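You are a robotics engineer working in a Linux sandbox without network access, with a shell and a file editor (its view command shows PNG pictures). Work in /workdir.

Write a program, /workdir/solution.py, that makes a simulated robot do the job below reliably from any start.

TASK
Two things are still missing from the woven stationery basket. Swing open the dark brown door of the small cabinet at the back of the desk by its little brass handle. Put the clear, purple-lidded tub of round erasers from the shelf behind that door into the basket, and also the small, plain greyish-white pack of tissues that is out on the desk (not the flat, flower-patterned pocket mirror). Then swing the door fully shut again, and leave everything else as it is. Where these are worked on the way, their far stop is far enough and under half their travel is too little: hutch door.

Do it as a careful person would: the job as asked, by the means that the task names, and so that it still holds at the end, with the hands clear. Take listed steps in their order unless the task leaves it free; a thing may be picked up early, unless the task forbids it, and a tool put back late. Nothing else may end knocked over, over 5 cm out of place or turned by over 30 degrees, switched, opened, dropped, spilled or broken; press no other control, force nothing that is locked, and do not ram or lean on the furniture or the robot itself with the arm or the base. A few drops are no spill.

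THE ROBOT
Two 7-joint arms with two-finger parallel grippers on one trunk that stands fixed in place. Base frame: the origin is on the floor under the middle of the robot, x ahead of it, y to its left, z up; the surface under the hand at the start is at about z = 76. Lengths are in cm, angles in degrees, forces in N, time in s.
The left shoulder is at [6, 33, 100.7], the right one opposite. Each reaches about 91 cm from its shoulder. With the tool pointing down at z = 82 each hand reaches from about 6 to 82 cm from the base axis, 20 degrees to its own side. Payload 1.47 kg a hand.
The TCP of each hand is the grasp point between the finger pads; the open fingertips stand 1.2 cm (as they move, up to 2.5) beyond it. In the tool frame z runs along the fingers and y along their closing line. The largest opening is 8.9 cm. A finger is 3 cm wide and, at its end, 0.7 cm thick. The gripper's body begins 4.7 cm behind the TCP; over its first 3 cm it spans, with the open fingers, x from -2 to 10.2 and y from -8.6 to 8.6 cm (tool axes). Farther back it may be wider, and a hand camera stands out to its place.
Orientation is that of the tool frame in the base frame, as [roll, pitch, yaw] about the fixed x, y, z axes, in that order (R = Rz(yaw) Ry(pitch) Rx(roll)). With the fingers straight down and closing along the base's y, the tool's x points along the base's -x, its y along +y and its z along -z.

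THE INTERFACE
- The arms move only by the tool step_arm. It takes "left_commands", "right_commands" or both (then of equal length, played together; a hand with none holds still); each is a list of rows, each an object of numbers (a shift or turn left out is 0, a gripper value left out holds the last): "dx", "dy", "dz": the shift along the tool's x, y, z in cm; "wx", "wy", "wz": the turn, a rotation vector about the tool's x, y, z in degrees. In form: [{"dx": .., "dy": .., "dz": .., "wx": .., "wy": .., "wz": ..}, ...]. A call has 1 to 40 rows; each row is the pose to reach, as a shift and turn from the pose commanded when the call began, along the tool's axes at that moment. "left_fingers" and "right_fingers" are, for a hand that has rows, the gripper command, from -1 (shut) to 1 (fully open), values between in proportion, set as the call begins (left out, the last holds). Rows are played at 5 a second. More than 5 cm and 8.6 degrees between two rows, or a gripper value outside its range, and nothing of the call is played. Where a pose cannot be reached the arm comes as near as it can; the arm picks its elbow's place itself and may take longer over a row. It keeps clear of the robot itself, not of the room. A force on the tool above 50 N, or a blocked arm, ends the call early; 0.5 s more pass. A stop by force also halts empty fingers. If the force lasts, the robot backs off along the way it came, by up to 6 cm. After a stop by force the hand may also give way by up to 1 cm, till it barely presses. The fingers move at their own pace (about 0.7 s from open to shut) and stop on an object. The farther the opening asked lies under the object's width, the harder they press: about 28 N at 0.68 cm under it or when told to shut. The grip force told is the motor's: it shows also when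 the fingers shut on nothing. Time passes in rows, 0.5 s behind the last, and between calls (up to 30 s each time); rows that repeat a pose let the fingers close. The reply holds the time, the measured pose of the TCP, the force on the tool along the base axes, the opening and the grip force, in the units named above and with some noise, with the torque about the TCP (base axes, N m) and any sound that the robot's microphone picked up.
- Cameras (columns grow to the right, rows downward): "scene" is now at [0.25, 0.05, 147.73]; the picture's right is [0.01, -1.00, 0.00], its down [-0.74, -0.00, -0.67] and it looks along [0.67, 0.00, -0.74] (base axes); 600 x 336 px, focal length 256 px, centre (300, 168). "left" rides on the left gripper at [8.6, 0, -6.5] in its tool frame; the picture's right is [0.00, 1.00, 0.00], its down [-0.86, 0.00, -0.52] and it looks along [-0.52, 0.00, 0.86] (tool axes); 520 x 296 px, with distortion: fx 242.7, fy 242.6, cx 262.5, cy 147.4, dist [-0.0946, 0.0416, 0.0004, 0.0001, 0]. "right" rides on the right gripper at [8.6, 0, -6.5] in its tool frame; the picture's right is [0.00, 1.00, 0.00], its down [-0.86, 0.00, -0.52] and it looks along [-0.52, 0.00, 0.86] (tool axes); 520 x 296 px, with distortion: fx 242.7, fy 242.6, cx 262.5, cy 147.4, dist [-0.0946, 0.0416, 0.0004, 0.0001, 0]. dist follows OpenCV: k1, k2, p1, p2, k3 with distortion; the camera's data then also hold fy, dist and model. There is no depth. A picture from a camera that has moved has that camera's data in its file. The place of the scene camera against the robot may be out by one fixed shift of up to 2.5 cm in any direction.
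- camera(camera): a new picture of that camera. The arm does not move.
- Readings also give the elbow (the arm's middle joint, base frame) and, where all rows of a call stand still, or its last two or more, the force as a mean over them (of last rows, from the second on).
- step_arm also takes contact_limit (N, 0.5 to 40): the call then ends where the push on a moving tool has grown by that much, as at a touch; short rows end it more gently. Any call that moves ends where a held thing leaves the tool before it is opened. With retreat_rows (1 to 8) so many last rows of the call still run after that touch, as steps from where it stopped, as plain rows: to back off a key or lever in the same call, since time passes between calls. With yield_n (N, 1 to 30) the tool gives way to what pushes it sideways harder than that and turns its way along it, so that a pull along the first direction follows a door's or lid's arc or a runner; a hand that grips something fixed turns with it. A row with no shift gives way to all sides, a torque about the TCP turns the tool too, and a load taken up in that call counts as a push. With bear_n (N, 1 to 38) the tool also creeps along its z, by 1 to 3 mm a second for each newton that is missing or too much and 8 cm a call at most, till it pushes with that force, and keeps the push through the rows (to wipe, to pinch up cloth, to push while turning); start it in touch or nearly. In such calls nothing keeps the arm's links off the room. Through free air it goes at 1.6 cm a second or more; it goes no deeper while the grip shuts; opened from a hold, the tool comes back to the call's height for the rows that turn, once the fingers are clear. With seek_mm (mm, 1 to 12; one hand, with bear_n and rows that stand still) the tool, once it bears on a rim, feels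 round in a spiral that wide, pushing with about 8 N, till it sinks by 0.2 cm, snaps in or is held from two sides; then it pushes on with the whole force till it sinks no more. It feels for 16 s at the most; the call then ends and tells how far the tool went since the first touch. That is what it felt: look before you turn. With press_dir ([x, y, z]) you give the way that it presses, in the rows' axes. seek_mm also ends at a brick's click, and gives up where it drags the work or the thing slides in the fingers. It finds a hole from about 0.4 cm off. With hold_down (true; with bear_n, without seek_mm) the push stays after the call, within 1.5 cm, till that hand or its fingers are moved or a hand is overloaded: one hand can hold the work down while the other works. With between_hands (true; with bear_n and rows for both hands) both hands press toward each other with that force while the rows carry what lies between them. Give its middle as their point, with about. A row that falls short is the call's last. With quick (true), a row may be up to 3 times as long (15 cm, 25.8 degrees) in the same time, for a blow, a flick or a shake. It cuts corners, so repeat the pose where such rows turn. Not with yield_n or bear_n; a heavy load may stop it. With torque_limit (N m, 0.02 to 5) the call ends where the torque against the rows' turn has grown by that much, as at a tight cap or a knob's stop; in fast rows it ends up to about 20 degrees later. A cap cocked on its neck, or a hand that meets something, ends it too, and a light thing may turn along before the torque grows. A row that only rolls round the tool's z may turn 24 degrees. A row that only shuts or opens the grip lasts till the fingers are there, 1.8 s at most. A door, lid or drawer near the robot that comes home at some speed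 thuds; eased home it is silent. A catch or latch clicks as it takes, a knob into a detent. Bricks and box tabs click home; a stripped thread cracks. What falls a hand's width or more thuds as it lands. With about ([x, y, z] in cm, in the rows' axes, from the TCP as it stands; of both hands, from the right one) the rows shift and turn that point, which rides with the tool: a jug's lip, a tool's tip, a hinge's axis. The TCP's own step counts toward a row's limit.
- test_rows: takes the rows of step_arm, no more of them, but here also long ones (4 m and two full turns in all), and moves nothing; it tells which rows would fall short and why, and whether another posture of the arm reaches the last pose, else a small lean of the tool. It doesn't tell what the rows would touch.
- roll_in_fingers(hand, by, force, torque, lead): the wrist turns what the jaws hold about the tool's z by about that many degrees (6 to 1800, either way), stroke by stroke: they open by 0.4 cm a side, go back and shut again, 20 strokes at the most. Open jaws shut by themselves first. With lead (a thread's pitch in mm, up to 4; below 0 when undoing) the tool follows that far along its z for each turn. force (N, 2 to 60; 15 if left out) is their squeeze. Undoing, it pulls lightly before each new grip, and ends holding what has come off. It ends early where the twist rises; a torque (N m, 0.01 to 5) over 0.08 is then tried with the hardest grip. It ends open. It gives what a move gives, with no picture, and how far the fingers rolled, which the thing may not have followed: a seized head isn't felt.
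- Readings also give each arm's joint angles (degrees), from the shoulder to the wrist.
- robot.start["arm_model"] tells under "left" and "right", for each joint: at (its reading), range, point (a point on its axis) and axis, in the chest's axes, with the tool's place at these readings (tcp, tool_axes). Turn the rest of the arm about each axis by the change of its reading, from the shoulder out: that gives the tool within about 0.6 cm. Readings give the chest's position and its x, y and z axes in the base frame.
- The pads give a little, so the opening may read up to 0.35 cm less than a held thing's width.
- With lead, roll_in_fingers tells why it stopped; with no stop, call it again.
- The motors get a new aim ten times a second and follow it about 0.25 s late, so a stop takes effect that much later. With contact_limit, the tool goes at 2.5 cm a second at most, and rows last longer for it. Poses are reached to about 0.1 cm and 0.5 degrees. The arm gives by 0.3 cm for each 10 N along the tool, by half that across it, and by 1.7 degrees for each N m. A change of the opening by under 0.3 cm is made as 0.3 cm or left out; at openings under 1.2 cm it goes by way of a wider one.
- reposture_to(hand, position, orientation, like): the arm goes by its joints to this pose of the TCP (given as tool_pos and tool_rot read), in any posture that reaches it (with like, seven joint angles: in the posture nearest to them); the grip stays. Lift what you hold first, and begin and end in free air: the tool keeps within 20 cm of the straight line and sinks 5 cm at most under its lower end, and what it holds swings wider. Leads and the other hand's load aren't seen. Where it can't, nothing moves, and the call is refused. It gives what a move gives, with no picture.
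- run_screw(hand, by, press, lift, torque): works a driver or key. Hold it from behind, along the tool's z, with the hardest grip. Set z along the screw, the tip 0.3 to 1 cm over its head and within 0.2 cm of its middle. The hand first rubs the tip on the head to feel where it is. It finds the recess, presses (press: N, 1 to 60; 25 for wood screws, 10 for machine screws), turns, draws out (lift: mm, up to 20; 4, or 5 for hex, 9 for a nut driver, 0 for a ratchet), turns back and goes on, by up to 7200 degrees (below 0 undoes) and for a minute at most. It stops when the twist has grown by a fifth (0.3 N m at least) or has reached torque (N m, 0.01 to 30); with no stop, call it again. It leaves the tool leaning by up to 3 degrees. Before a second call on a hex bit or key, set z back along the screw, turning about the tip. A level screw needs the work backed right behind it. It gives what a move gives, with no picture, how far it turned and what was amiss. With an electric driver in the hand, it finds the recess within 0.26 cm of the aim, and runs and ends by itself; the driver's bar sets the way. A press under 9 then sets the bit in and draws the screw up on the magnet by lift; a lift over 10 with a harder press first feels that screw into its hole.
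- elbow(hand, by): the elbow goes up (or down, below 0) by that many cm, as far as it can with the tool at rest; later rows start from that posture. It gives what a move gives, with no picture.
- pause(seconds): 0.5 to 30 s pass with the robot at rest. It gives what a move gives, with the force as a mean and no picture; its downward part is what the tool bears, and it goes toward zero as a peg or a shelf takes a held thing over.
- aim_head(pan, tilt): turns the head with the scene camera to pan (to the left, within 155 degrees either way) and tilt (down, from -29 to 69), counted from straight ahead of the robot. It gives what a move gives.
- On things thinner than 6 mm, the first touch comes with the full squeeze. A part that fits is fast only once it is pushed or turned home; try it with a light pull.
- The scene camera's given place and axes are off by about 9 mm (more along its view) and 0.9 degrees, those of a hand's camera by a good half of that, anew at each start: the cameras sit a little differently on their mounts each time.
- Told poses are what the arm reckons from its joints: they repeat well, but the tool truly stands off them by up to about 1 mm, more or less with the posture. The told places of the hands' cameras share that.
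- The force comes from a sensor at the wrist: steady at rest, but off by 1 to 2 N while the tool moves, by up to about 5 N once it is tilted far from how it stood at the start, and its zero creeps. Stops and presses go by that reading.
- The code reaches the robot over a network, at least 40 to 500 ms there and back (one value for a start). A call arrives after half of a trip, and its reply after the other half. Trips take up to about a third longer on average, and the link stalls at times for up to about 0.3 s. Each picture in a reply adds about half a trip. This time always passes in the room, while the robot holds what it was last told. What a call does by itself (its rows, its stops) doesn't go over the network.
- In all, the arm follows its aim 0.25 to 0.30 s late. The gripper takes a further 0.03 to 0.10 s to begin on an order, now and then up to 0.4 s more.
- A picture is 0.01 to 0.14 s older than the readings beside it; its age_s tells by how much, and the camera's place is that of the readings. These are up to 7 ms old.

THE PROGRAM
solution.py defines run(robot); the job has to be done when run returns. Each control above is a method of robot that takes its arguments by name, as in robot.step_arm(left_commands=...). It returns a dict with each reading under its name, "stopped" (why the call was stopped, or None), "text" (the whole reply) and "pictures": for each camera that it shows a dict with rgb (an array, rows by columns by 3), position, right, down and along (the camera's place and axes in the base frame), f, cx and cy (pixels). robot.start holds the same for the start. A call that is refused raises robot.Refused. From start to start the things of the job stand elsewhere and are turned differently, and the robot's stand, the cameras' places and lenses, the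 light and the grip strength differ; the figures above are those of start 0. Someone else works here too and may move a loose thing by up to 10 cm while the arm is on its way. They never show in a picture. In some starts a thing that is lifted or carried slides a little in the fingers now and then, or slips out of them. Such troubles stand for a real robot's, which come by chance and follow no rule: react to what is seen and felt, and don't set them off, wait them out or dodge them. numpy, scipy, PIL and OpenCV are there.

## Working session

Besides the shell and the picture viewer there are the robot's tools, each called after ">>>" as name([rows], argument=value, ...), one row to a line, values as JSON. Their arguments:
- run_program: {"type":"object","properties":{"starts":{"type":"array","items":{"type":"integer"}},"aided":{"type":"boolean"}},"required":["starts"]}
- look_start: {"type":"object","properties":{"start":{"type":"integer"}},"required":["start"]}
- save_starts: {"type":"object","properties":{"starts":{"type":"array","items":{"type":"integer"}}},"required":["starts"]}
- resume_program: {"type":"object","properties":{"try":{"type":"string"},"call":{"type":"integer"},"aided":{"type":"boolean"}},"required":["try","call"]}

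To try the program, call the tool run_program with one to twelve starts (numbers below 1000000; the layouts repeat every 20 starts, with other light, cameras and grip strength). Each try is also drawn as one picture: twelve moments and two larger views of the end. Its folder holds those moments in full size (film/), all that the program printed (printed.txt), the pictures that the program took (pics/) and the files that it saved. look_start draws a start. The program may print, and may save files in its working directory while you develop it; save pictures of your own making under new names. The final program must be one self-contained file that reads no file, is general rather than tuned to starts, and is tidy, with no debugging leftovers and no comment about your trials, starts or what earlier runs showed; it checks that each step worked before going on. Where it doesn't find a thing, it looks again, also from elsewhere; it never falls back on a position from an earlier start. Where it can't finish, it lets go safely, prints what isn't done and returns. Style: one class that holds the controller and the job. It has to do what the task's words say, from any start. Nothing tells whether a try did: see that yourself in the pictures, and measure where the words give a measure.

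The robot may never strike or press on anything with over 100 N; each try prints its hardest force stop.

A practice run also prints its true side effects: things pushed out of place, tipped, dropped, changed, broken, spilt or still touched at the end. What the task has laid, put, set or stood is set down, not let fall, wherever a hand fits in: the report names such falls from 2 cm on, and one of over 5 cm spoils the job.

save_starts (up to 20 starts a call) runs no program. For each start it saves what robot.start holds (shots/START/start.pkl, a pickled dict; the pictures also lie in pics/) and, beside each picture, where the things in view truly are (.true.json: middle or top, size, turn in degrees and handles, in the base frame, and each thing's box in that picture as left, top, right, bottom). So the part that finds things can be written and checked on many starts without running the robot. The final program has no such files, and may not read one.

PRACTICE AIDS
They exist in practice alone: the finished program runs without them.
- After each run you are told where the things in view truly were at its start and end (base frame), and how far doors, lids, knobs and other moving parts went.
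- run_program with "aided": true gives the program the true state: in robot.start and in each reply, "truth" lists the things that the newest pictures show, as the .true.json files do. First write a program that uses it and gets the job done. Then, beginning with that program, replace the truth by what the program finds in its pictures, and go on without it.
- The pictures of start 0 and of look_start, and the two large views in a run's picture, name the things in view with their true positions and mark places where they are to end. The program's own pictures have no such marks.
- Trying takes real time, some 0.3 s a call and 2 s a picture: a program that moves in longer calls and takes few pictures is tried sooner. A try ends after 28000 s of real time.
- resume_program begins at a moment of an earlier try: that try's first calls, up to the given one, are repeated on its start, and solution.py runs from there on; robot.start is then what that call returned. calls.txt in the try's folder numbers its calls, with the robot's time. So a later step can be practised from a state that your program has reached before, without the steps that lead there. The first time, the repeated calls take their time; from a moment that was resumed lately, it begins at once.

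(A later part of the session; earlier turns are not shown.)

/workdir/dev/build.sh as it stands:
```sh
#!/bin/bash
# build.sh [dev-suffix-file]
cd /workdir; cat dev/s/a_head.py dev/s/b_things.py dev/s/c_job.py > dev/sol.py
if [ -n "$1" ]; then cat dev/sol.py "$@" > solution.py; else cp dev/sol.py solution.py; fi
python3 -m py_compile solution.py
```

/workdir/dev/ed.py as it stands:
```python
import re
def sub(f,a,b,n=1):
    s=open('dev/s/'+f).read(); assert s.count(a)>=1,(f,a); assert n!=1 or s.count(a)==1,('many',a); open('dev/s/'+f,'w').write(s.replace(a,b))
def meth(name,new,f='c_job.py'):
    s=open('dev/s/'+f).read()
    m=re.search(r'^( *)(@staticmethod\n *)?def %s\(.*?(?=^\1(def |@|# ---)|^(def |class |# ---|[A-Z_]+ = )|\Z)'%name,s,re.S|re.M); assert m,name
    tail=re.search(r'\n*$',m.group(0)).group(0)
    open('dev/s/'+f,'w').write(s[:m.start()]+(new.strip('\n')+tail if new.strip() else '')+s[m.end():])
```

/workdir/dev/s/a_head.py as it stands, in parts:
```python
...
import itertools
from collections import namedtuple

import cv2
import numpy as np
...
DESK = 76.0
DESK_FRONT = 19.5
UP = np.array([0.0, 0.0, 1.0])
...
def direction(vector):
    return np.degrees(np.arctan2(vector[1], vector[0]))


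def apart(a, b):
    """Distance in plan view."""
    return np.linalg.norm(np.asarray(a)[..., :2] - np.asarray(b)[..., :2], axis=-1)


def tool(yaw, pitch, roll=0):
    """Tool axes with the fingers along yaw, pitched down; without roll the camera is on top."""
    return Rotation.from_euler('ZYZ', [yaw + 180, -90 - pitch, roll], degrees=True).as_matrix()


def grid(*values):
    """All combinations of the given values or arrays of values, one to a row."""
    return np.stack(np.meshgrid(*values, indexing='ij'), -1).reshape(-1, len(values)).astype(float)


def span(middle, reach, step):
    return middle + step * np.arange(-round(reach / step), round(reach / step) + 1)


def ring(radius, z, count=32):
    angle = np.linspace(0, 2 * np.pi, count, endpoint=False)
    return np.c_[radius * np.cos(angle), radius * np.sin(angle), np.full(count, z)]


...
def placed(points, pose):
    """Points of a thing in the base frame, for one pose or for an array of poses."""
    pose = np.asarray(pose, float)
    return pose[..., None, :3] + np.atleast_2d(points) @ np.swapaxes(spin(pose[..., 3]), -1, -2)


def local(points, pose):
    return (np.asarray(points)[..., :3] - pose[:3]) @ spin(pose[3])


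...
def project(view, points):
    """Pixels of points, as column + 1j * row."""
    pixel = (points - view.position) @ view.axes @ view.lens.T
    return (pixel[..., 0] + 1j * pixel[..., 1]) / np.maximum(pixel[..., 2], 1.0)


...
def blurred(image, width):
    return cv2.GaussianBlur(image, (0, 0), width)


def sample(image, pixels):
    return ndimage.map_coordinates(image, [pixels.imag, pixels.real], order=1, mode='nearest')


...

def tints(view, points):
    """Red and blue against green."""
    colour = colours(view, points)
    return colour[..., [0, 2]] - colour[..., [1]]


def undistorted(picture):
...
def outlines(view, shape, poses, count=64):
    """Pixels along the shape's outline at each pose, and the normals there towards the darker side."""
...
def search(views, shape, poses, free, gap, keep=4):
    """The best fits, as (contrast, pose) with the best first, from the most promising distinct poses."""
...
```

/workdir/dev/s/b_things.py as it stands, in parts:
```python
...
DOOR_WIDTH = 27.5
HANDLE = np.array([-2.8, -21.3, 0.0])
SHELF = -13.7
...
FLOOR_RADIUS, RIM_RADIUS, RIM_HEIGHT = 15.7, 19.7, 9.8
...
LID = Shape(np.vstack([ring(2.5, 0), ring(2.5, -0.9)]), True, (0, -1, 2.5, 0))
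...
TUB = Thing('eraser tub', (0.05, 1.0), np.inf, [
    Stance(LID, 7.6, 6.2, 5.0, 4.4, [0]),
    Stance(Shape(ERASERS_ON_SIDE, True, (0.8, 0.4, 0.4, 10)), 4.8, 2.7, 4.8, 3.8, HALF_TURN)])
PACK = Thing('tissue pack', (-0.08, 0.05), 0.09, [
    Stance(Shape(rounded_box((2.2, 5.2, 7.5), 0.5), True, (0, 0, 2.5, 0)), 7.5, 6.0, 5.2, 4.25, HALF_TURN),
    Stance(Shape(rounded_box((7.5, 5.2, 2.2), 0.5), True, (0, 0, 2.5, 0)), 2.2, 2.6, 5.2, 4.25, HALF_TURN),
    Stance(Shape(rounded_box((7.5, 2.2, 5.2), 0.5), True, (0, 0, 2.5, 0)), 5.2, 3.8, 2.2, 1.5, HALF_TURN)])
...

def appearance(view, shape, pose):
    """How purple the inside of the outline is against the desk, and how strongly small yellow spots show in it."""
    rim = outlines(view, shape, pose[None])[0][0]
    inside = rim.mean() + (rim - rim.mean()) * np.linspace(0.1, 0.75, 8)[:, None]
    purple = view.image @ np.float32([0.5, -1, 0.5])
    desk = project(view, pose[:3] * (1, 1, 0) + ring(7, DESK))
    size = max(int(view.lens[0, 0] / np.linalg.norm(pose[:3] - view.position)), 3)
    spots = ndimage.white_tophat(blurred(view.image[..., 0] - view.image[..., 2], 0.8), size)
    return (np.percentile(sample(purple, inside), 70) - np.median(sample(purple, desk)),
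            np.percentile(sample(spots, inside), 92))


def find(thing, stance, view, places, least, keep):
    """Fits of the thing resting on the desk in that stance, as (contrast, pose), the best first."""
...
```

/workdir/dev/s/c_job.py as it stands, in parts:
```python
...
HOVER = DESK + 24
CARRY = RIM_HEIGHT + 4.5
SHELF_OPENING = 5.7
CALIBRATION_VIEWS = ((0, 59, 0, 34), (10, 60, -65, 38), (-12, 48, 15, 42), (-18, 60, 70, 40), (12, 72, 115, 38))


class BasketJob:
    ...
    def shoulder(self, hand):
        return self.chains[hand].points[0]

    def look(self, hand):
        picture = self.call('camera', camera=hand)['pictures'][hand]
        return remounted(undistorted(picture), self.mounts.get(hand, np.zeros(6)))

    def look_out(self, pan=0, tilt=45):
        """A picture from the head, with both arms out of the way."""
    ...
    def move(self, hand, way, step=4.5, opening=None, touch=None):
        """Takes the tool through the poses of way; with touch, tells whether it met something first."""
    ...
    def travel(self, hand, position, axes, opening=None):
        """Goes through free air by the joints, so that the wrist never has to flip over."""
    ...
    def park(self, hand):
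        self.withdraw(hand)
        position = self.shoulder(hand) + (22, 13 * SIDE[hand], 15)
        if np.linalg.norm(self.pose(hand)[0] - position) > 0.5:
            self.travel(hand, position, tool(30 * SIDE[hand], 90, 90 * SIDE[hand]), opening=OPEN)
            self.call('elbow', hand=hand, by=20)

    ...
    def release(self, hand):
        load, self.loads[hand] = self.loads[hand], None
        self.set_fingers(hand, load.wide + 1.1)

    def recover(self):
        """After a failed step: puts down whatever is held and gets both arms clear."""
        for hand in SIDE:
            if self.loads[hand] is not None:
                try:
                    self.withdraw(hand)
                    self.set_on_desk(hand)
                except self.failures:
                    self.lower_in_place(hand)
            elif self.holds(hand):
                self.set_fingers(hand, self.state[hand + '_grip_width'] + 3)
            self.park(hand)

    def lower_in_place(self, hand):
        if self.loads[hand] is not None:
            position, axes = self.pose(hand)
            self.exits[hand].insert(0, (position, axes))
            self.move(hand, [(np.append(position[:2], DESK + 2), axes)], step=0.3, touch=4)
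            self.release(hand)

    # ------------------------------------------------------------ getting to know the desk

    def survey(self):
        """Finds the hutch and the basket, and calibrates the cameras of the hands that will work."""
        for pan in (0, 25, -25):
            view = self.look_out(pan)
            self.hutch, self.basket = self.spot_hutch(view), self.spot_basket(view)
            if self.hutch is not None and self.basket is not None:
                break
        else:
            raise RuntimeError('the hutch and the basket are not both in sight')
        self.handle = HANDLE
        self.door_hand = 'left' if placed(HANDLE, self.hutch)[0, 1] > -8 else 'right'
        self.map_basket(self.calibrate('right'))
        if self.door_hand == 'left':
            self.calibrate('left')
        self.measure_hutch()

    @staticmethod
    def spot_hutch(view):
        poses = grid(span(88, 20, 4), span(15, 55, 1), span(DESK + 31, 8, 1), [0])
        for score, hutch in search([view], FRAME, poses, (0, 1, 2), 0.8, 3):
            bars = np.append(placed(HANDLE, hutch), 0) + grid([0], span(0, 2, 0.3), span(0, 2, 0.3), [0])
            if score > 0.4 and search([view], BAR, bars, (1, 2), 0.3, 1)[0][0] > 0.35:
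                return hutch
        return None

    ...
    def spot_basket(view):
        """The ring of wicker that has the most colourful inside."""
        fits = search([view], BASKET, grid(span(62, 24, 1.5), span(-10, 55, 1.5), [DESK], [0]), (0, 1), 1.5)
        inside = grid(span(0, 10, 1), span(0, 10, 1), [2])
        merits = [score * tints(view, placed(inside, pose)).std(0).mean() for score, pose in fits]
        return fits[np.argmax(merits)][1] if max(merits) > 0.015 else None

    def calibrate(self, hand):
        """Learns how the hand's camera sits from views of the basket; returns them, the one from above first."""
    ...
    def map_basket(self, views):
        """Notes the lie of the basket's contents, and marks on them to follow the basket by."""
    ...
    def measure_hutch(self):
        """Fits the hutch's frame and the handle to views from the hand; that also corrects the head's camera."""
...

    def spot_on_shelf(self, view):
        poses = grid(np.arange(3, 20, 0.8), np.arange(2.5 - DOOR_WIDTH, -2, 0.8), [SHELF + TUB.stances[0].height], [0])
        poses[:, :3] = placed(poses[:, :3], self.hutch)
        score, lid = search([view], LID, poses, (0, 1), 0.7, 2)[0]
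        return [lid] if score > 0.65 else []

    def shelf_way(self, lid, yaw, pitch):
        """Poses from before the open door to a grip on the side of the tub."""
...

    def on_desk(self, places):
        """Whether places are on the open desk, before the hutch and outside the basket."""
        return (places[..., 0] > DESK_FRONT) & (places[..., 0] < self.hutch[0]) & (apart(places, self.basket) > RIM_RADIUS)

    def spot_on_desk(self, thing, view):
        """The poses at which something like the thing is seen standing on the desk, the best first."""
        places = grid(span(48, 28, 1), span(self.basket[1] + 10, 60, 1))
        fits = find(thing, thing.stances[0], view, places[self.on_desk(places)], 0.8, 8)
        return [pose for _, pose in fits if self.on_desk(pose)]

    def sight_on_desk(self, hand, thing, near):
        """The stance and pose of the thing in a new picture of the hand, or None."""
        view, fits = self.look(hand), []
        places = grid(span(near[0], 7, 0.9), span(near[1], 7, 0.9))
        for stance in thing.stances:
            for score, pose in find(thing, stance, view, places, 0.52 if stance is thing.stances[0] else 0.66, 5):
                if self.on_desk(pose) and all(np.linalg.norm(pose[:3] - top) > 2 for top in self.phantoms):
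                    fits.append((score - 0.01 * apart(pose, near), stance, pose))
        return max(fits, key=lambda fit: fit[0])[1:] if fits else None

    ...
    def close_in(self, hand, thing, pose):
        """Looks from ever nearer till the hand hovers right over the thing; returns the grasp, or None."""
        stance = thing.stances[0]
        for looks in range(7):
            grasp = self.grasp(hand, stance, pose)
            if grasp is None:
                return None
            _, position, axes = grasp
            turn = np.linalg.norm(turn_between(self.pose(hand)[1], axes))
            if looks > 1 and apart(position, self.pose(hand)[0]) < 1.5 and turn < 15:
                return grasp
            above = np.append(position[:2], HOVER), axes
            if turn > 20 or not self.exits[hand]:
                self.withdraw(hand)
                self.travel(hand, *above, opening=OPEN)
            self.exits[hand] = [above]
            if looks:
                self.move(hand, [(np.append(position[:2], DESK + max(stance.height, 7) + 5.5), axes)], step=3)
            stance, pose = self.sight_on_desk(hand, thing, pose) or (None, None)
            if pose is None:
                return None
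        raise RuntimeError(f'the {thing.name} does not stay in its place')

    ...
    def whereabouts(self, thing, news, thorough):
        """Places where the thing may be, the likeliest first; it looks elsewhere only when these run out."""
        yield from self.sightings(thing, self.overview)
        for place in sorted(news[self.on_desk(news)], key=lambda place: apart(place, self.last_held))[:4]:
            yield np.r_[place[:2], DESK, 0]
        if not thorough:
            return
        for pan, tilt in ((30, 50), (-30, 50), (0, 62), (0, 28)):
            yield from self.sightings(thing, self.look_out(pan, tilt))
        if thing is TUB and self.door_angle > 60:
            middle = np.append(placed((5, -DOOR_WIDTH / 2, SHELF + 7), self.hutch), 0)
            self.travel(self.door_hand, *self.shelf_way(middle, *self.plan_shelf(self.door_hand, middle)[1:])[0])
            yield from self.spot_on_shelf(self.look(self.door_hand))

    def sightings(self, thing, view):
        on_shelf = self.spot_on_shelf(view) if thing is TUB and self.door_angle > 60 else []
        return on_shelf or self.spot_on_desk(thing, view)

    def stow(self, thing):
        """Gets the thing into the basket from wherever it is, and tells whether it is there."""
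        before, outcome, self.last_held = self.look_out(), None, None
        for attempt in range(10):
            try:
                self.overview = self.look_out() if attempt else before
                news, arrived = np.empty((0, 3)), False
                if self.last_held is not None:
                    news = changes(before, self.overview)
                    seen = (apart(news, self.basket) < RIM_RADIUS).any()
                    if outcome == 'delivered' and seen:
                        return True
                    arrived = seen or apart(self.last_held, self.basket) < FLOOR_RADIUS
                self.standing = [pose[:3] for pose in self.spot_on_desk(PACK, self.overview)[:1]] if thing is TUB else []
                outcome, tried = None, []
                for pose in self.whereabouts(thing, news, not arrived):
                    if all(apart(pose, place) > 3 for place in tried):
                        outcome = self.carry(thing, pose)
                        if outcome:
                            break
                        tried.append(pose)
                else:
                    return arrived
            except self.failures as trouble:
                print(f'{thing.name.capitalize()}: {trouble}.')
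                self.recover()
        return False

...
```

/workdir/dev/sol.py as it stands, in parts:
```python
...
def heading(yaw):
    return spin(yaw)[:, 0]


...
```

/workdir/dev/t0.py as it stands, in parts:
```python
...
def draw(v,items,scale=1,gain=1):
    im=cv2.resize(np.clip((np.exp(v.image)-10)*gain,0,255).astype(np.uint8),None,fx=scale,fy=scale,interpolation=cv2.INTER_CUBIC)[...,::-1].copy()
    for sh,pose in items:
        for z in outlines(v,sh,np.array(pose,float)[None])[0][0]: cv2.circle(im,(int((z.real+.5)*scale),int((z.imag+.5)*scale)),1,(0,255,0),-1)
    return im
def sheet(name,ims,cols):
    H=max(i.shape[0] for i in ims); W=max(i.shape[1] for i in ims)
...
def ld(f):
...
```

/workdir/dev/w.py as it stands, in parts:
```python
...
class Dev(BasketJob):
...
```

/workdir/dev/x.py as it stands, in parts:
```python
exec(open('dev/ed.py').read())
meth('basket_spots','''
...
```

```bash
cd /workdir && cp -r dev/s dev/s_024 && python3 - <<'EOF'
exec(open('dev/ed.py').read())
sub('a_head.py','from collections import namedtuple\n','from collections import namedtuple\nfrom contextlib import suppress\n')
meth('colours','','a_head.py')
meth('tints','''
def tints(view, points):
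    """Red and blue against green."""
    pixels = project(view, points)
    return np.stack([sample(view.image[..., channel] - view.image[..., 1], pixels) for channel in (0, 2)], -1)
''','a_head.py')
meth('appearance','''
def appearance(view, shape, pose):
    """Inside the outline: how purple it is against the desk, how strong its yellow spots are, what share glares."""
    rim = outlines(view, shape, pose[None])[0][0]
    inside = rim.mean() + (rim - rim.mean()) * np.linspace(0.1, 0.75, 8)[:, None]
    purple = view.image @ np.float32([0.5, -1, 0.5])
    desk = project(view, pose[:3] * (1, 1, 0) + ring(7, DESK))
    size = max(int(view.lens[0, 0] / np.linalg.norm(pose[:3] - view.position)), 3)
    spots = ndimage.white_tophat(blurred(view.image[..., 0] - view.image[..., 2], 0.8), size)
    return (np.percentile(sample(purple, inside), 70) - np.median(sample(purple, desk)),
            np.percentile(sample(spots, inside), 92),
            np.mean(sample(view.image.max(2), inside) > np.log(252)))
''','b_things.py')
meth('find','''
def find(thing, stance, views, places, least, keep, leeway):
    """Fits of the thing resting on the desk in that stance, as (contrast, pose), the best first.

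    Glare washes colours out, so where the thing glares its colour may be off by leeway.
    """
    poses = np.vstack([np.c_[places, np.tile((DESK + stance.height, yaw), (len(places), 1))] for yaw in stance.yaws])
    fits = search(views, stance.shape, poses, (0, 1, 3) if len(stance.yaws) > 1 else (0, 1), 0.75, keep)
    looks = [(score, pose, *appearance(views[0], stance.shape, pose)) for score, pose in fits if score > least]
    return [(score, pose) for score, pose, purple, spots, glare in looks
            if thing.purple[0] - leeway * glare < purple < thing.purple[1] + leeway * glare and spots < thing.spots]
''','b_things.py')
meth('lower_in_place','''
    def lower_in_place(self, hand):
        position, axes = self.pose(hand)
        self.exits[hand].insert(0, (position, axes))
        with suppress(*self.failures):
            self.move(hand, [(np.append(position[:2], DESK + 2), axes)], step=0.3, touch=4)
        if self.loads[hand] is not None:
            self.release(hand)
''')
sub('c_job.py','''                except self.failures:
                    self.lower_in_place(hand)
''','''                except self.failures:
                    if self.loads[hand] is not None:
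                        self.lower_in_place(hand)
''')
meth('survey','''
    def survey(self):
        """Finds the hutch and the basket, and calibrates the cameras of the hands that will work."""
        for pan in (0, 25, -25):
            try:
                view = self.look_out(pan)
                self.hutch, self.basket = self.spot_hutch(view), self.spot_basket(view)
                if self.hutch is None or self.basket is None:
                    raise RuntimeError('the hutch and the basket are not both in sight')
                self.handle = HANDLE
                self.door_hand = 'left' if placed(HANDLE, self.hutch)[0, 1] > -8 else 'right'
                self.map_basket(self.calibrate('right'))
                if self.door_hand == 'left':
                    self.calibrate('left')
                self.measure_hutch()
                return
            except self.failures as trouble:
                print(f'Survey: {trouble}.')
                self.recover()
        raise RuntimeError('the desk could not be surveyed')
''')
meth('spot_on_shelf','''
    def spot_on_shelf(self, view):
        poses = grid(np.arange(3, 20, 0.8), np.arange(2.5 - DOOR_WIDTH, -2, 0.8), [SHELF + TUB.stances[0].height], [0])
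        poses[:, :3] = placed(poses[:, :3], self.hutch)
        return [lid for score, lid in search([view], LID, poses, (0, 1), 0.7, 2)
                if score > 0.7 and local(lid, self.hutch)[1] > 1 - DOOR_WIDTH][:1]
''')
meth('on_desk','''
    def on_desk(self, places):
        """Whether places are on the open desk, before the hutch and outside the basket."""
        depth = places[..., 0]
        return (depth > DESK_FRONT) & (depth < self.hutch[0]) & (apart(places, self.basket) > RIM_RADIUS)
''')
meth('spot_on_desk','''
    def spot_on_desk(self, thing, views, least=0.8, leeway=0.0):
        """The poses at which something like the thing is seen standing on the desk, the best first."""
        places = grid(span(48, 28, 1), span(self.basket[1] + 10, 60, 1))
        fits = find(thing, thing.stances[0], views, places[self.on_desk(places)], least, 8, leeway)
        return [pose for _, pose in fits if self.on_desk(pose)]

    def scan_desk(self, thing):
        """The same from two pictures of the right hand, which sees things against another background."""
        views = []
        for aside in (22, 8):
            position = np.array([44, self.basket[1] + aside, HOVER + 12])
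            self.travel('right', position, tool(direction(position - self.shoulder('right')), 65))
            views.append(self.look('right'))
        self.park('right')
        return self.spot_on_desk(thing, views, 0.68, GLARE_LEEWAY)
''')
sub('c_job.py','''            for score, pose in find(thing, stance, view, places, 0.52 if stance is thing.stances[0] else 0.66, 5):
''','''            least = 0.52 if stance is thing.stances[0] else 0.66
            for score, pose in find(thing, stance, [view], places, least, 5, GLARE_LEEWAY):
''')
sub('c_job.py','SHELF_OPENING = 5.7\n','SHELF_OPENING = 5.7\nGLARE_LEEWAY = 0.1\n')
sub('c_job.py','''            stance, pose = self.sight_on_desk(hand, thing, pose) or (None, None)
            if pose is None:
                return None
''','''            sighting = self.sight_on_desk(hand, thing, pose)
            if sighting is None:
                self.move(hand, [(self.pose(hand)[0] + 6 * UP, axes)])
                sighting = self.sight_on_desk(hand, thing, pose)
            if sighting is None:
                return None
            stance, pose = sighting
''')
sub('c_job.py','''            yield from self.spot_on_shelf(self.look(self.door_hand))
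''','''            yield from self.spot_on_shelf(self.look(self.door_hand))
            self.park(self.door_hand)
        yield from self.scan_desk(thing)
''')
sub('c_job.py','self.spot_on_desk(thing, view)','self.spot_on_desk(thing, [view])')
sub('c_job.py','''                self.standing = [pose[:3] for pose in self.spot_on_desk(PACK, self.overview)[:1]] if thing is TUB else []
''','''                self.standing = [top[:3] for top in self.spot_on_desk(PACK, [self.overview])[:1] if thing is TUB]
''')
EOF
dev/build.sh; awk 'length>120{print FILENAME":"FNR": "length}' solution.py; cat dev/drop.py; cat dev/sum.sh; grep -n "_ll\|purple spots" dev/w.py | cut -c1-200; grep -o "for _n in '.*" dev/w.py
```

```text
_play = Dev.play
def _dropping(self, hand, start, poses, opening=None, touch=None):
    if not hasattr(self, 'rng'):
        self.rng = np.random.default_rng(int(abs(self.robot.start['pictures']['scene']['rgb'].astype(int).sum())))
        self.todo = [self.rng.choice(['shelf', 'shelf', 'tub']), 'pack']
    load = self.loads[hand]
    if load is not None and len(poses) > 10 and touch is None and opening is None:
        kind = 'pack' if load.height == 7.5 else 'shelf' if load.hang == 4.5 else 'tub'
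        ok = [k for k, (p, a) in enumerate(poses[:-2]) if k > 0 and p[0] < 62 and apart(p, self.basket) > 24]
        if kind in self.todo and ok:
            self.todo.remove(kind); k = self.rng.choice(ok)
            print('FORCED DROP', kind, poses[k][0])
            _play(self, hand, start, poses[:k])
            return _play(self, hand, self.pose(hand), poses[k:k + 3], 8.0)
    return _play(self, hand, start, poses, opening, touch)
Dev.play = _dropping
#!/bin/bash
# sum.sh run-index [pattern]
for d in /workdir/runs/$1_start*; do echo "== $(basename $d)"; grep -E "${2:-^HUTCH|^ANGLE|!! (move|pick|put|fetch|set_|swing|sight|survey|carry)|done|Traceback|Error|STOP}" $d/printed.txt | grep -v 'as much as was asked' | cut -c1-${3:-170} | sed 's/^ *//' | uniq | awk '/^ANGLE/{printf "%s ",$2; a=1; next}{if(a)print ""; a=0; print}' | head -${4:-14}; done
28:_ll = appearance
30:    r = _ll(v, s, p); print('  ' * _depth[0] + ' ~purple spots %.2f %.2f' % r[::-1]); return r
for _n in 'survey spot_hutch spot_basket calibrate map_basket follow_basket measure_hutch sight_door set_door swing_door follow_arc spot_on_shelf plan_shelf fetch_from_shelf plan_set_down set_on_desk set_down spot_on_desk sight_on_desk pick put_in_basket carry stow recover lower_in_place basket_pose sight_on_shelf'.split():
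```

```bash
cd /workdir && python3 - <<'EOF'
exec(open('dev/ed.py').read())
sub('c_job.py','[top[:3] for top in self.spot_on_desk(PACK, [self.overview])[:1] if thing is TUB]','self.spot_on_desk(PACK, [self.overview])[:1] if thing is TUB else []')
s=open('dev/w.py').read()
s=s.replace("' ~purple spots %.2f %.2f' % r[::-1]","' ~purple glare spots %.2f %.2f %.2f' % r[::-1]").replace("spot_on_desk sight_on_desk","spot_on_desk scan_desk sight_on_desk")
open('dev/w.py','w').write(s)
EOF
cat > dev/blind.py <<'EOF'

def _sightings(self, thing, view):
    found = BasketJob.sightings(self, thing, view)
    if found and found[0][2] > 90: return found
    if not hasattr(self, 'rng'):
        self.rng = np.random.default_rng(int(abs(self.robot.start['pictures']['scene']['rgb'].astype(int).sum()))); self.lied = set()
    if found and thing.name not in self.lied:
        self.lied.add(thing.name); off = np.r_[heading(self.rng.uniform(90, 270)) * self.rng.uniform(7, 11), 0]
        print('OFFSET', thing.name, off); return [found[0] + off]
    return []
Dev.sightings = _sightings
EOF
dev/build.sh dev/w.py dev/blind.py
```

```text
(no output)
```

>>> run_program(starts=[105,108,29,31,23,42], aided=true)

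```text
start 105: the program ran to its end; ended at 408 s after 175 calls; force stops 0; side effects: none; picture: runs/025_start105/film.png
truly, at the start (base frame, cm): hutch door middle [89.6, 26.0, 104.5], turned to 0.0 degrees (shut 0.0, open 100.0); woven basket middle [68.3, -5.6, 80.9], turned -90.0 degrees; mini tissue pack middle [36.2, 14.0, 79.7], turned -48.0 degrees
truly, at the end (base frame, cm): hutch door middle [89.6, 26.0, 104.5], turned to 0.0 degrees (shut 0.0, open 100.0); eraser tub middle [61.4, -17.7, 80.5], turned -180.0 degrees; woven basket middle [68.3, -5.6, 80.9], turned -90.0 degrees; mini tissue pack middle [68.5, -12.4, 81.8], turned 90.0 degrees
truly, parts that move: hutch door turns from 0 (shut) to 100 (open) degrees: 0 at the start, 0 to 98.6 on the way, 0 at the end; tomato gift tag turns from -40 (shut) to 40 (open) degrees: -0 at the start, -0 to -0 on the way, -0 at the end; biscuit clip lever turns from 0 (shut) to 16 (open) degrees: -0 at the start, -0 to -0 on the way, -0 at the end; lemon print bag clip lever turns from 0 (shut) to 20 (open) degrees: -0 at the start, -0 to -0 on the way, -0 at the end; grey floral bag clip lever turns from 0 (shut) to 20 (open) degrees: -0 at the start, -0 to -0 on the way, -0 at the end; correction tape supply reel turns from 0 (shut) to 360 (open) degrees: -0 at the start, -0 to -0 on the way, -0 at the end; blue pocket notebook cover turns from 0 (shut) to 175 (open) degrees: -0 at the start, -0 to -0 on the way, -0 at the end; rainbow pocket notebook cover turns from 0 (shut) to 175 (open) degrees: -0 at the start, -0 to -0 on the way, -0 at the end

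start 108: the program ran to its end; ended at 346 s after 169 calls; force stops 0; side effects: none; picture: runs/025_start108/film.png
truly, at the start (base frame, cm): hutch door middle [89.6, 21.1, 104.5], turned to 0.0 degrees (shut 0.0, open 100.0); woven basket middle [68.3, -10.5, 80.9], turned -90.0 degrees; mini tissue pack middle [38.1, 11.0, 79.7], turned 110.0 degrees
truly, at the end (base frame, cm): hutch door middle [89.6, 21.1, 104.5], turned to 0.0 degrees (shut 0.0, open 100.0); woven basket middle [68.3, -10.5, 80.9], turned -90.0 degrees; mini tissue pack middle [68.6, -18.8, 81.8], turned -100.0 degrees
truly, parts that move: hutch door turns from 0 (shut) to 100 (open) degrees: 0 at the start, 0 to 98.3 on the way, 0 at the end; tomato gift tag turns from -40 (shut) to 40 (open) degrees: -0 at the start, -0 to -0 on the way, -0 at the end; tie-dye memo pad cover turns from 0 (shut) to 190 (open) degrees: -0 at the start, -0 to -0 on the way, -0 at the end; biscuit clip lever turns from 0 (shut) to 16 (open) degrees: -0 at the start, -0 to -0 on the way, -0 at the end; lemon print bag clip lever turns from 0 (shut) to 20 (open) degrees: -0 at the start, -0 to -0 on the way, -0 at the end; grey floral bag clip lever turns from 0 (shut) to 20 (open) degrees: -0 at the start, -0 to -0 on the way, -0 at the end; correction tape supply reel turns from 0 (shut) to 360 (open) degrees: -0 at the start, -0 to -0 on the way, 0 at the end; blue pocket notebook cover turns from 0 (shut) to 175 (open) degrees: -0 at the start, -0 to -0 on the way, -0 at the end

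start 29: the program ran to its end; ended at 329 s after 148 calls; force stops 0; side effects: none; picture: runs/025_start29/film.png
truly, at the start (base frame, cm): hutch door middle [89.6, -8.9, 104.5], turned to 0.0 degrees (shut 0.0, open 100.0); woven basket middle [68.3, -40.5, 80.9], turned -90.0 degrees; mini tissue pack middle [41.5, -20.3, 79.7], turned -159.0 degrees
truly, at the end (base frame, cm): hutch door middle [89.6, -8.9, 104.5], turned to 0.0 degrees (shut 0.0, open 100.0); eraser tub middle [61.7, -52.6, 80.5], turned 119.0 degrees; woven basket middle [68.3, -40.5, 80.9], turned -90.0 degrees; mini tissue pack middle [69.0, -47.1, 81.8], turned -80.0 degrees
truly, parts that move: hutch door turns from 0 (shut) to 100 (open) degrees: 0 at the start, 0 to 86.3 on the way, 0 at the end; tomato gift tag turns from -40 (shut) to 40 (open) degrees: -0 at the start, -0 to -0 on the way, -0 at the end; tie-dye memo pad cover turns from 0 (shut) to 190 (open) degrees: -0 at the start, -0 to -0 on the way, -0 at the end; lemon print bag clip lever turns from 0 (shut) to 20 (open) degrees: -0 at the start, -0 to -0 on the way, -0 at the end; biscuit clip lever turns from 0 (shut) to 16 (open) degrees: -0 at the start, -0 to -0 on the way, -0 at the end; grey floral bag clip lever turns from 0 (shut) to 20 (open) degrees: -0 at the start, -0 to -0 on the way, -0 at the end; correction tape supply reel turns from 0 (shut) to 360 (open) degrees: -0 at the start, -0 to -0 on the way, -0 at the end; blue pocket notebook cover turns from 0 (shut) to 175 (open) degrees: -0 at the start, -0 to -0 on the way, -0 at the end

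start 31: the program ran to its end; ended at 399 s after 193 calls; force stops 0; side effects: none; picture: runs/025_start31/film.png
truly, at the start (base frame, cm): hutch door middle [89.6, 21.1, 104.5], turned to 0.0 degrees (shut 0.0, open 100.0); woven basket middle [68.3, -10.5, 80.9], turned -90.0 degrees; mini tissue pack middle [30.4, 10.4, 79.7], turned 166.0 degrees
truly, at the end (base frame, cm): hutch door middle [89.6, 21.1, 104.5], turned to 0.0 degrees (shut 0.0, open 100.0); eraser tub middle [62.2, -22.2, 80.5], turned 47.0 degrees; woven basket middle [68.3, -10.5, 80.9], turned -90.0 degrees; mini tissue pack middle [68.4, -17.7, 81.8], turned -90.0 degrees
truly, parts that move: hutch door turns from 0 (shut) to 100 (open) degrees: 0 at the start, 0 to 98.2 on the way, 0 at the end; tomato gift tag turns from -40 (shut) to 40 (open) degrees: -0 at the start, -0 to -0 on the way, -0 at the end; tie-dye memo pad cover turns from 0 (shut) to 190 (open) degrees: -0 at the start, -0 to -0 on the way, -0 at the end; biscuit clip lever turns from 0 (shut) to 16 (open) degrees: -0 at the start, -0 to -0 on the way, -0 at the end; lemon print bag clip lever turns from 0 (shut) to 20 (open) degrees: -0 at the start, -0 to -0 on the way, -0 at the end; grey floral bag clip lever turns from 0 (shut) to 20 (open) degrees: -0 at the start, -0 to -0 on the way, -0 at the end; correction tape supply reel turns from 0 (shut) to 360 (open) degrees: -0 at the start, -0 to -0 on the way, -0 at the end; blue pocket notebook cover turns from 0 (shut) to 175 (open) degrees: -0 at the start, -0 to -0 on the way, -0 at the end

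start 23: the program ran to its end; ended at 346 s after 166 calls; force stops 0; side effects: none; picture: runs/025_start23/film.png
truly, at the start (base frame, cm): hutch door middle [89.6, 21.0, 104.5], turned to 0.0 degrees (shut 0.0, open 100.0); woven basket middle [68.3, -10.6, 80.9], turned -90.0 degrees; mini tissue pack middle [30.9, 11.7, 79.7], turned -103.0 degrees
truly, at the end (base frame, cm): hutch door middle [89.6, 21.0, 104.5], turned to 0.0 degrees (shut 0.0, open 100.0); eraser tub middle [62.2, -21.8, 80.5], turned 132.0 degrees; woven basket middle [68.3, -10.6, 80.9], turned -90.0 degrees; mini tissue pack middle [69.5, -17.2, 81.8], turned 90.0 degrees
truly, parts that move: hutch door turns from 0 (shut) to 100 (open) degrees: 0 at the start, 0 to 99.2 on the way, 0 at the end; tomato gift tag turns from -40 (shut) to 40 (open) degrees: -0 at the start, -0 to -0 on the way, -0 at the end; biscuit clip lever turns from 0 (shut) to 16 (open) degrees: -0 at the start, -0 to -0 on the way, -0 at the end; lemon print bag clip lever turns from 0 (shut) to 20 (open) degrees: -0 at the start, -0 to -0 on the way, -0 at the end; grey floral bag clip lever turns from 0 (shut) to 20 (open) degrees: -0 at the start, -0 to -0 on the way, -0 at the end; correction tape supply reel turns from 0 (shut) to 360 (open) degrees: -0 at the start, -0 to -0 on the way, -0 at the end; blue pocket notebook cover turns from 0 (shut) to 175 (open) degrees: -0 at the start, -0 to -0 on the way, -0 at the end; rainbow pocket notebook cover turns from 0 (shut) to 175 (open) degrees: -0 at the start, -0 to -0 on the way, -0 at the end

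start 42: the program ran to its end; ended at 409 s after 206 calls; force stops 0; side effects: none; picture: runs/025_start42/film.png
truly, at the start (base frame, cm): hutch door middle [89.6, 11.0, 104.5], turned to 0.0 degrees (shut 0.0, open 100.0); woven basket middle [68.3, -20.6, 80.9], turned -90.0 degrees; mini tissue pack middle [35.1, -0.5, 79.7], turned -116.0 degrees
truly, at the end (base frame, cm): hutch door middle [89.6, 11.0, 104.5], turned to 0.0 degrees (shut 0.0, open 100.0); eraser tub middle [61.3, -32.2, 80.5], turned 150.0 degrees; woven basket middle [68.3, -20.6, 80.9], turned -90.0 degrees; mini tissue pack middle [68.4, -26.9, 81.7], turned 80.0 degrees
truly, parts that move: hutch door turns from 0 (shut) to 100 (open) degrees: 0 at the start, 0 to 99.2 on the way, 0 at the end; tomato gift tag turns from -40 (shut) to 40 (open) degrees: -0 at the start, -0 to -0 on the way, -0 at the end; lemon print bag clip lever turns from 0 (shut) to 20 (open) degrees: -0 at the start, -0 to -0 on the way, -0 at the end; correction tape supply reel turns from 0 (shut) to 360 (open) degrees: -0 at the start, -0 to -0 on the way, 0 at the end; biscuit clip lever turns from 0 (shut) to 16 (open) degrees: -0 at the start, -0 to -0 on the way, -0 at the end; grey floral bag clip lever turns from 0 (shut) to 20 (open) degrees: -0 at the start, -0 to -0 on the way, -0 at the end; blue pocket notebook cover turns from 0 (shut) to 175 (open) degrees: -0 at the start, -0 to -0 on the way, -0 at the end; rainbow pocket notebook cover turns from 0 (shut) to 175 (open) degrees: -0 at the start, -0 to -0 on the way, -0 at the end
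```

```bash
cd /workdir && dev/sum.sh 025 'OFFSET|= sight_on_desk|= scan_desk|scan_desk\(|= carry|= stow|!! |done|Traceback' 130 30 | head -120
```

```text
== 025_start105
= carry moved
OFFSET eraser tub [-3.1 10.5  0.   0. ]
= sight_on_desk (stance7.6,[42.78, 5.71, 83.6, 0.0])
= sight_on_desk (stance7.6,[42.8, 5.76, 83.6, 0.0])
= carry delivered
= stow True
OFFSET tissue pack [-3.1 -6.6  0.   0. ]
= sight_on_desk (stance7.5,[36.09, 14.11, 83.5, 41.61])
= sight_on_desk (stance7.5,[36.09, 13.99, 83.5, 42.14])
= carry delivered
= stow True
All done.
== 025_start108
= carry moved
OFFSET eraser tub [-7.1  2.3  0.   0. ]
= sight_on_desk (stance7.6,[43.11, 0.61, 83.6, 0.0])
= sight_on_desk (stance7.6,[43.03, 0.51, 83.6, 0.0])
= carry delivered
= stow True
OFFSET tissue pack [-0.1 -9.1  0.   0. ]
= sight_on_desk (stance7.5,[38.08, 11.09, 83.5, 200.04])
= sight_on_desk (stance7.5,[38.03, 10.95, 83.5, 20.04])
= carry delivered
= stow True
All done.
== 025_start23
= carry moved
OFFSET eraser tub [-4.8  5.5  0.   0. ]
= sight_on_desk (stance7.6,[43.38, 0.06, 83.6, 0.0])
= sight_on_desk (stance7.6,[43.21, 0.14, 83.6, 0.0])
= carry delivered
= stow True
OFFSET tissue pack [-4.9 -7.3  0.   0. ]
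= sight_on_desk (stance7.5,[31.15, 11.64, 83.5, 166.34])
= sight_on_desk (stance7.5,[31.07, 11.59, 83.5, 166.36])
= carry delivered
= stow True
All done.
== 025_start29
= carry moved
OFFSET eraser tub [-5.5  8.8  0.   0. ]
= sight_on_desk (stance7.6,[42.73, -41.08, 83.6, 0.0])
= sight_on_desk (stance7.6,[42.64, -41.03, 83.6, 0.0])
= carry delivered
= stow True
OFFSET tissue pack [-8.5  2.6  0.   0. ]
= sight_on_desk (stance7.5,[41.51, -20.41, 83.5, 111.08])
= sight_on_desk (stance7.5,[41.54, -20.41, 83.5, 110.66])
= carry delivered
= stow True
All done.
== 025_start31
= carry moved
OFFSET eraser tub [-8.5  5.5  0.   0. ]
= sight_on_desk (stance7.6,[42.88, 0.27, 83.6, 0.0])
= sight_on_desk (stance7.6,[42.69, 0.21, 83.6, 0.0])
= carry delivered
= stow True
OFFSET tissue pack [-6.1 -7.5  0.   0. ]
= sight_on_desk (stance7.5,[21.14, 3.14, 83.5, 0.01])
scan_desk(tissue pack)
= scan_desk ([30.27, 10.08, 83.5, 77.73],[30.27, 10.08, 83.5, 77.71],[30.27, 10.08, 83.5, 77.71])
= sight_on_desk (stance7.5,[30.3, 10.43, 83.5, 77.87])
= sight_on_desk (stance7.5,[30.36, 10.37, 83.5, 77.65])
= carry delivered
= stow True
All done.
== 025_start42
= carry moved
OFFSET eraser tub [-8.9  1.5  0.   0. ]
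= sight_on_desk (stance7.6,[43.2, -14.78, 83.6, 0.0])
= sight_on_desk (stance7.6,[42.95, -14.72, 83.6, 0.0])
= carry delivered
= stow True
OFFSET tissue pack [-9.   3.4  0.   0. ]
scan_desk(tissue pack)
= scan_desk ([34.96, -0.45, 83.5, -26.45],[34.96, -0.45, 83.5, 153.55],[34.96, -0.45, 83.5, 153.55])
= sight_on_desk (stance7.5,[35.02, -0.47, 83.5, 153.72])
= sight_on_desk (stance7.5,[35.0, -0.48, 83.5, 153.87])
= carry delivered
= stow True
All done.
```

View /workdir/runs/025_start108/film.png

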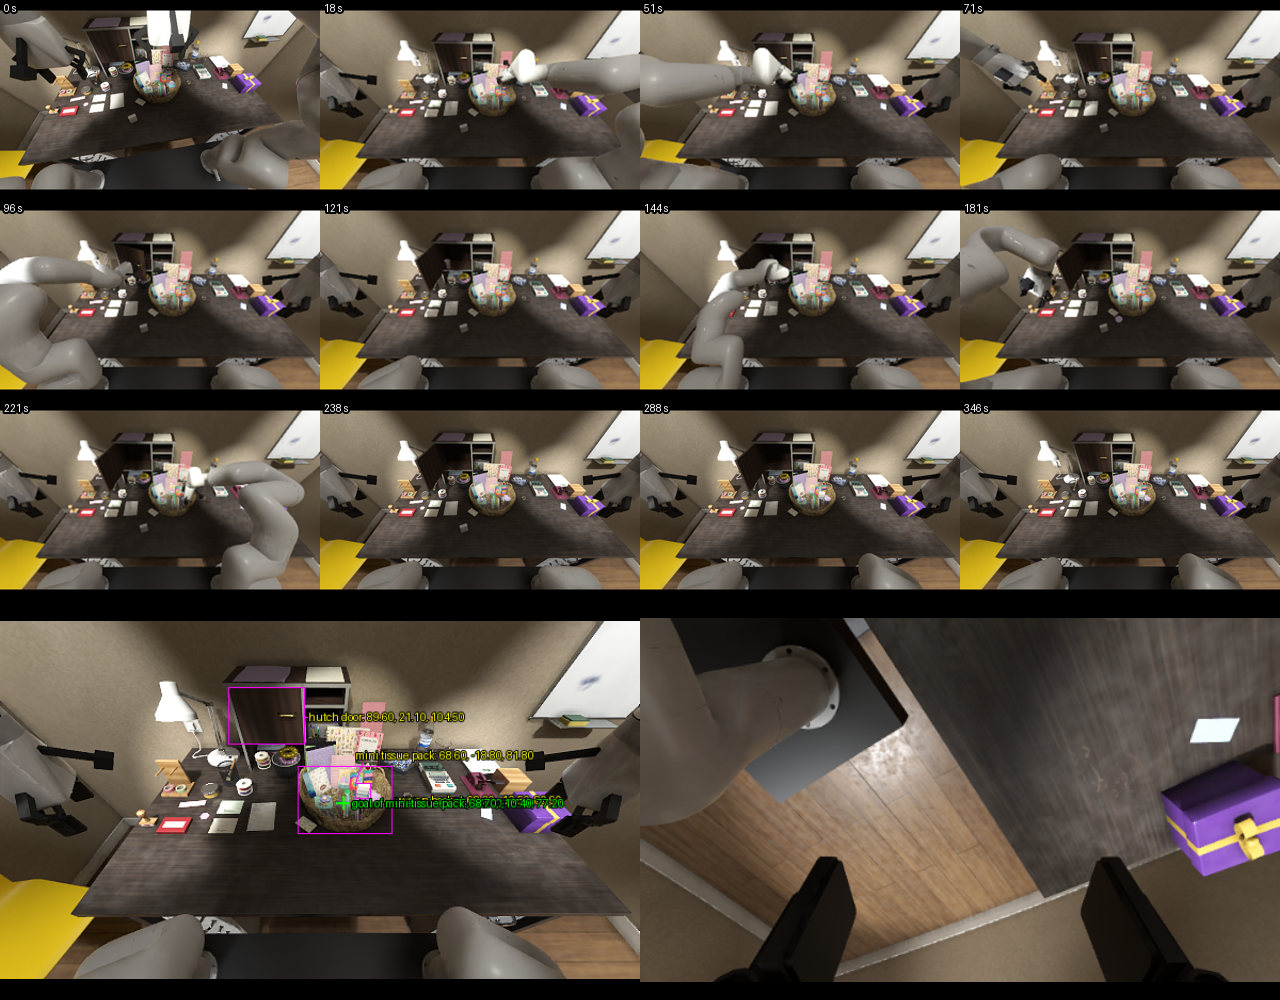

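```bash
cd /workdir && grep -E "#pic" runs/025_start108/printed.txt | tail -9 | cut -c1-200; python3 - <<'EOF'
exec(open('dev/t0.py').read())
fs=sorted(glob.glob('runs/025_start108/p*_right.pkl')); v,t=ld(fs[-1])
a=draw(v,[],1.5)
b=cv2.imread(sorted(glob.glob('runs/025_start108/film/*.png'))[-1]); H,W=b.shape[:2]; print(H,W)
b=cv2.resize(b[int(H*.36):int(H*.64),int(W*.44):int(W*.64)],None,fx=4.4,fy=4.4,interpolation=cv2.INTER_CUBIC)
sheet('dev/o.png',[a,b],2)
EOF
```

```text
   #pic 24 scene door[75.2, 36.2, 104.5]/98.3 tub[61.9, -22.5, 80.5]/89.0 basket[68.3, -10.5, 80.9]/-90.0 pack[38.1, 11.0, 79.7]/110.0
   #pic 25 scene door[75.2, 36.2, 104.5]/98.3 tub[61.9, -22.5, 80.5]/89.0 basket[68.3, -10.5, 80.9]/-90.0 pack[38.1, 11.0, 79.7]/110.0
         #pic 26 right door[75.2, 36.2, 104.5]/98.3 tub[61.9, -22.5, 80.5]/89.0 basket[68.3, -10.5, 80.9]/-90.0 pack[38.1, 11.0, 79.7]/110.0
         #pic 27 right door[75.2, 36.2, 104.5]/98.3 tub[61.9, -22.5, 80.5]/89.0 basket[68.3, -10.5, 80.9]/-90.0 pack[38.1, 11.0, 79.7]/110.0
       #pic 28 right door[75.2, 36.2, 104.5]/98.3 tub[61.9, -22.5, 80.5]/89.0 basket[68.3, -10.5, 80.9]/-90.0 pack[68.9, -18.4, 93.8]/-100.0
   #pic 29 scene door[75.2, 36.2, 104.5]/98.3 tub[61.9, -22.5, 80.5]/89.0 basket[68.3, -10.5, 80.9]/-90.0 pack[68.6, -18.8, 81.8]/-100.0
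     #pic 30 left door[75.2, 36.2, 104.5]/98.3 tub[61.9, -22.5, 80.5]/89.0 basket[68.3, -10.5, 80.9]/-90.0 pack[68.6, -18.8, 81.8]/-100.0
     #pic 31 left door[75.2, 36.2, 104.5]/98.3 tub[61.9, -22.5, 80.5]/89.0 basket[68.3, -10.5, 80.9]/-90.0 pack[68.6, -18.8, 81.8]/-100.0
     #pic 32 left door[89.6, 21.1, 104.5]/0 tub[61.9, -22.5, 80.5]/89.0 basket[68.3, -10.5, 80.9]/-90.0 pack[68.6, -18.8, 81.8]/-100.0
400 640
```

View /workdir/dev/o.png

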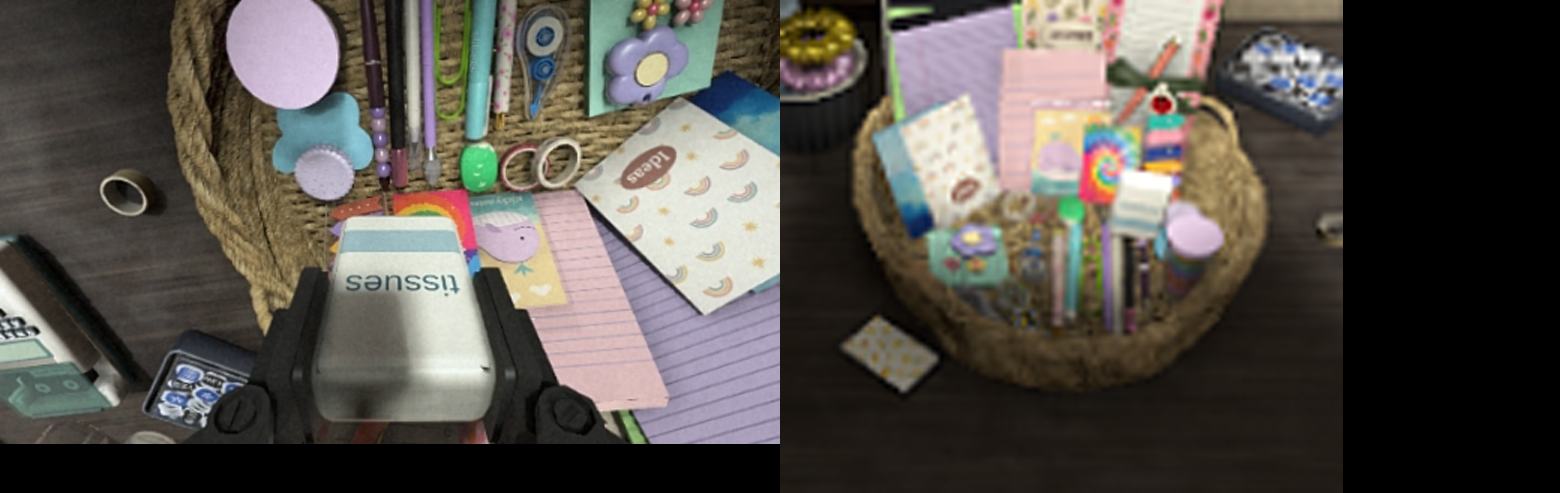

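```bash
cd /workdir && dev/build.sh && python3 - <<'EOF'
import ast,re,collections
src=open('solution.py').read(); t=ast.parse(src)
uses=collections.Counter()
for n in ast.walk(t):
    if isinstance(n,ast.Name) and isinstance(n.ctx,ast.Load): uses[n.id]+=1
    if isinstance(n,ast.Attribute) and isinstance(n.ctx,ast.Load): uses[n.attr]+=1
for n in ast.walk(t):
    if isinstance(n,ast.FunctionDef):
        if not uses[n.name] and n.name!='__init__': print('unused def',n.name)
        loads={m.id for m in ast.walk(n) if isinstance(m,ast.Name) and isinstance(m.ctx,ast.Load)}
        for v in {m.id for m in ast.walk(n) if isinstance(m,ast.Name) and isinstance(m.ctx,ast.Store)}|{a.arg for a in n.args.args}:
            if v not in loads and v!='_': print('unused local',n.name,v)
    if isinstance(n,ast.Attribute) and isinstance(n.ctx,ast.Store) and not uses[n.attr]: print('unused attr',n.attr)
for n in t.body:
    if isinstance(n,ast.Assign):
        for m in ast.walk(n.targets[0]):
            if isinstance(m,ast.Name) and not uses[m.id]: print('unused const',m.id)
    if isinstance(n,(ast.Import,ast.ImportFrom)):
        for a in n.names:
            if not uses[a.asname or a.name]: print('unused import',a.name)
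print(len(src.split('\n')), [w for w in ('truth','open(','pickle','start 0','trial') if w in src])
EOF
```

```text
1236 []
```

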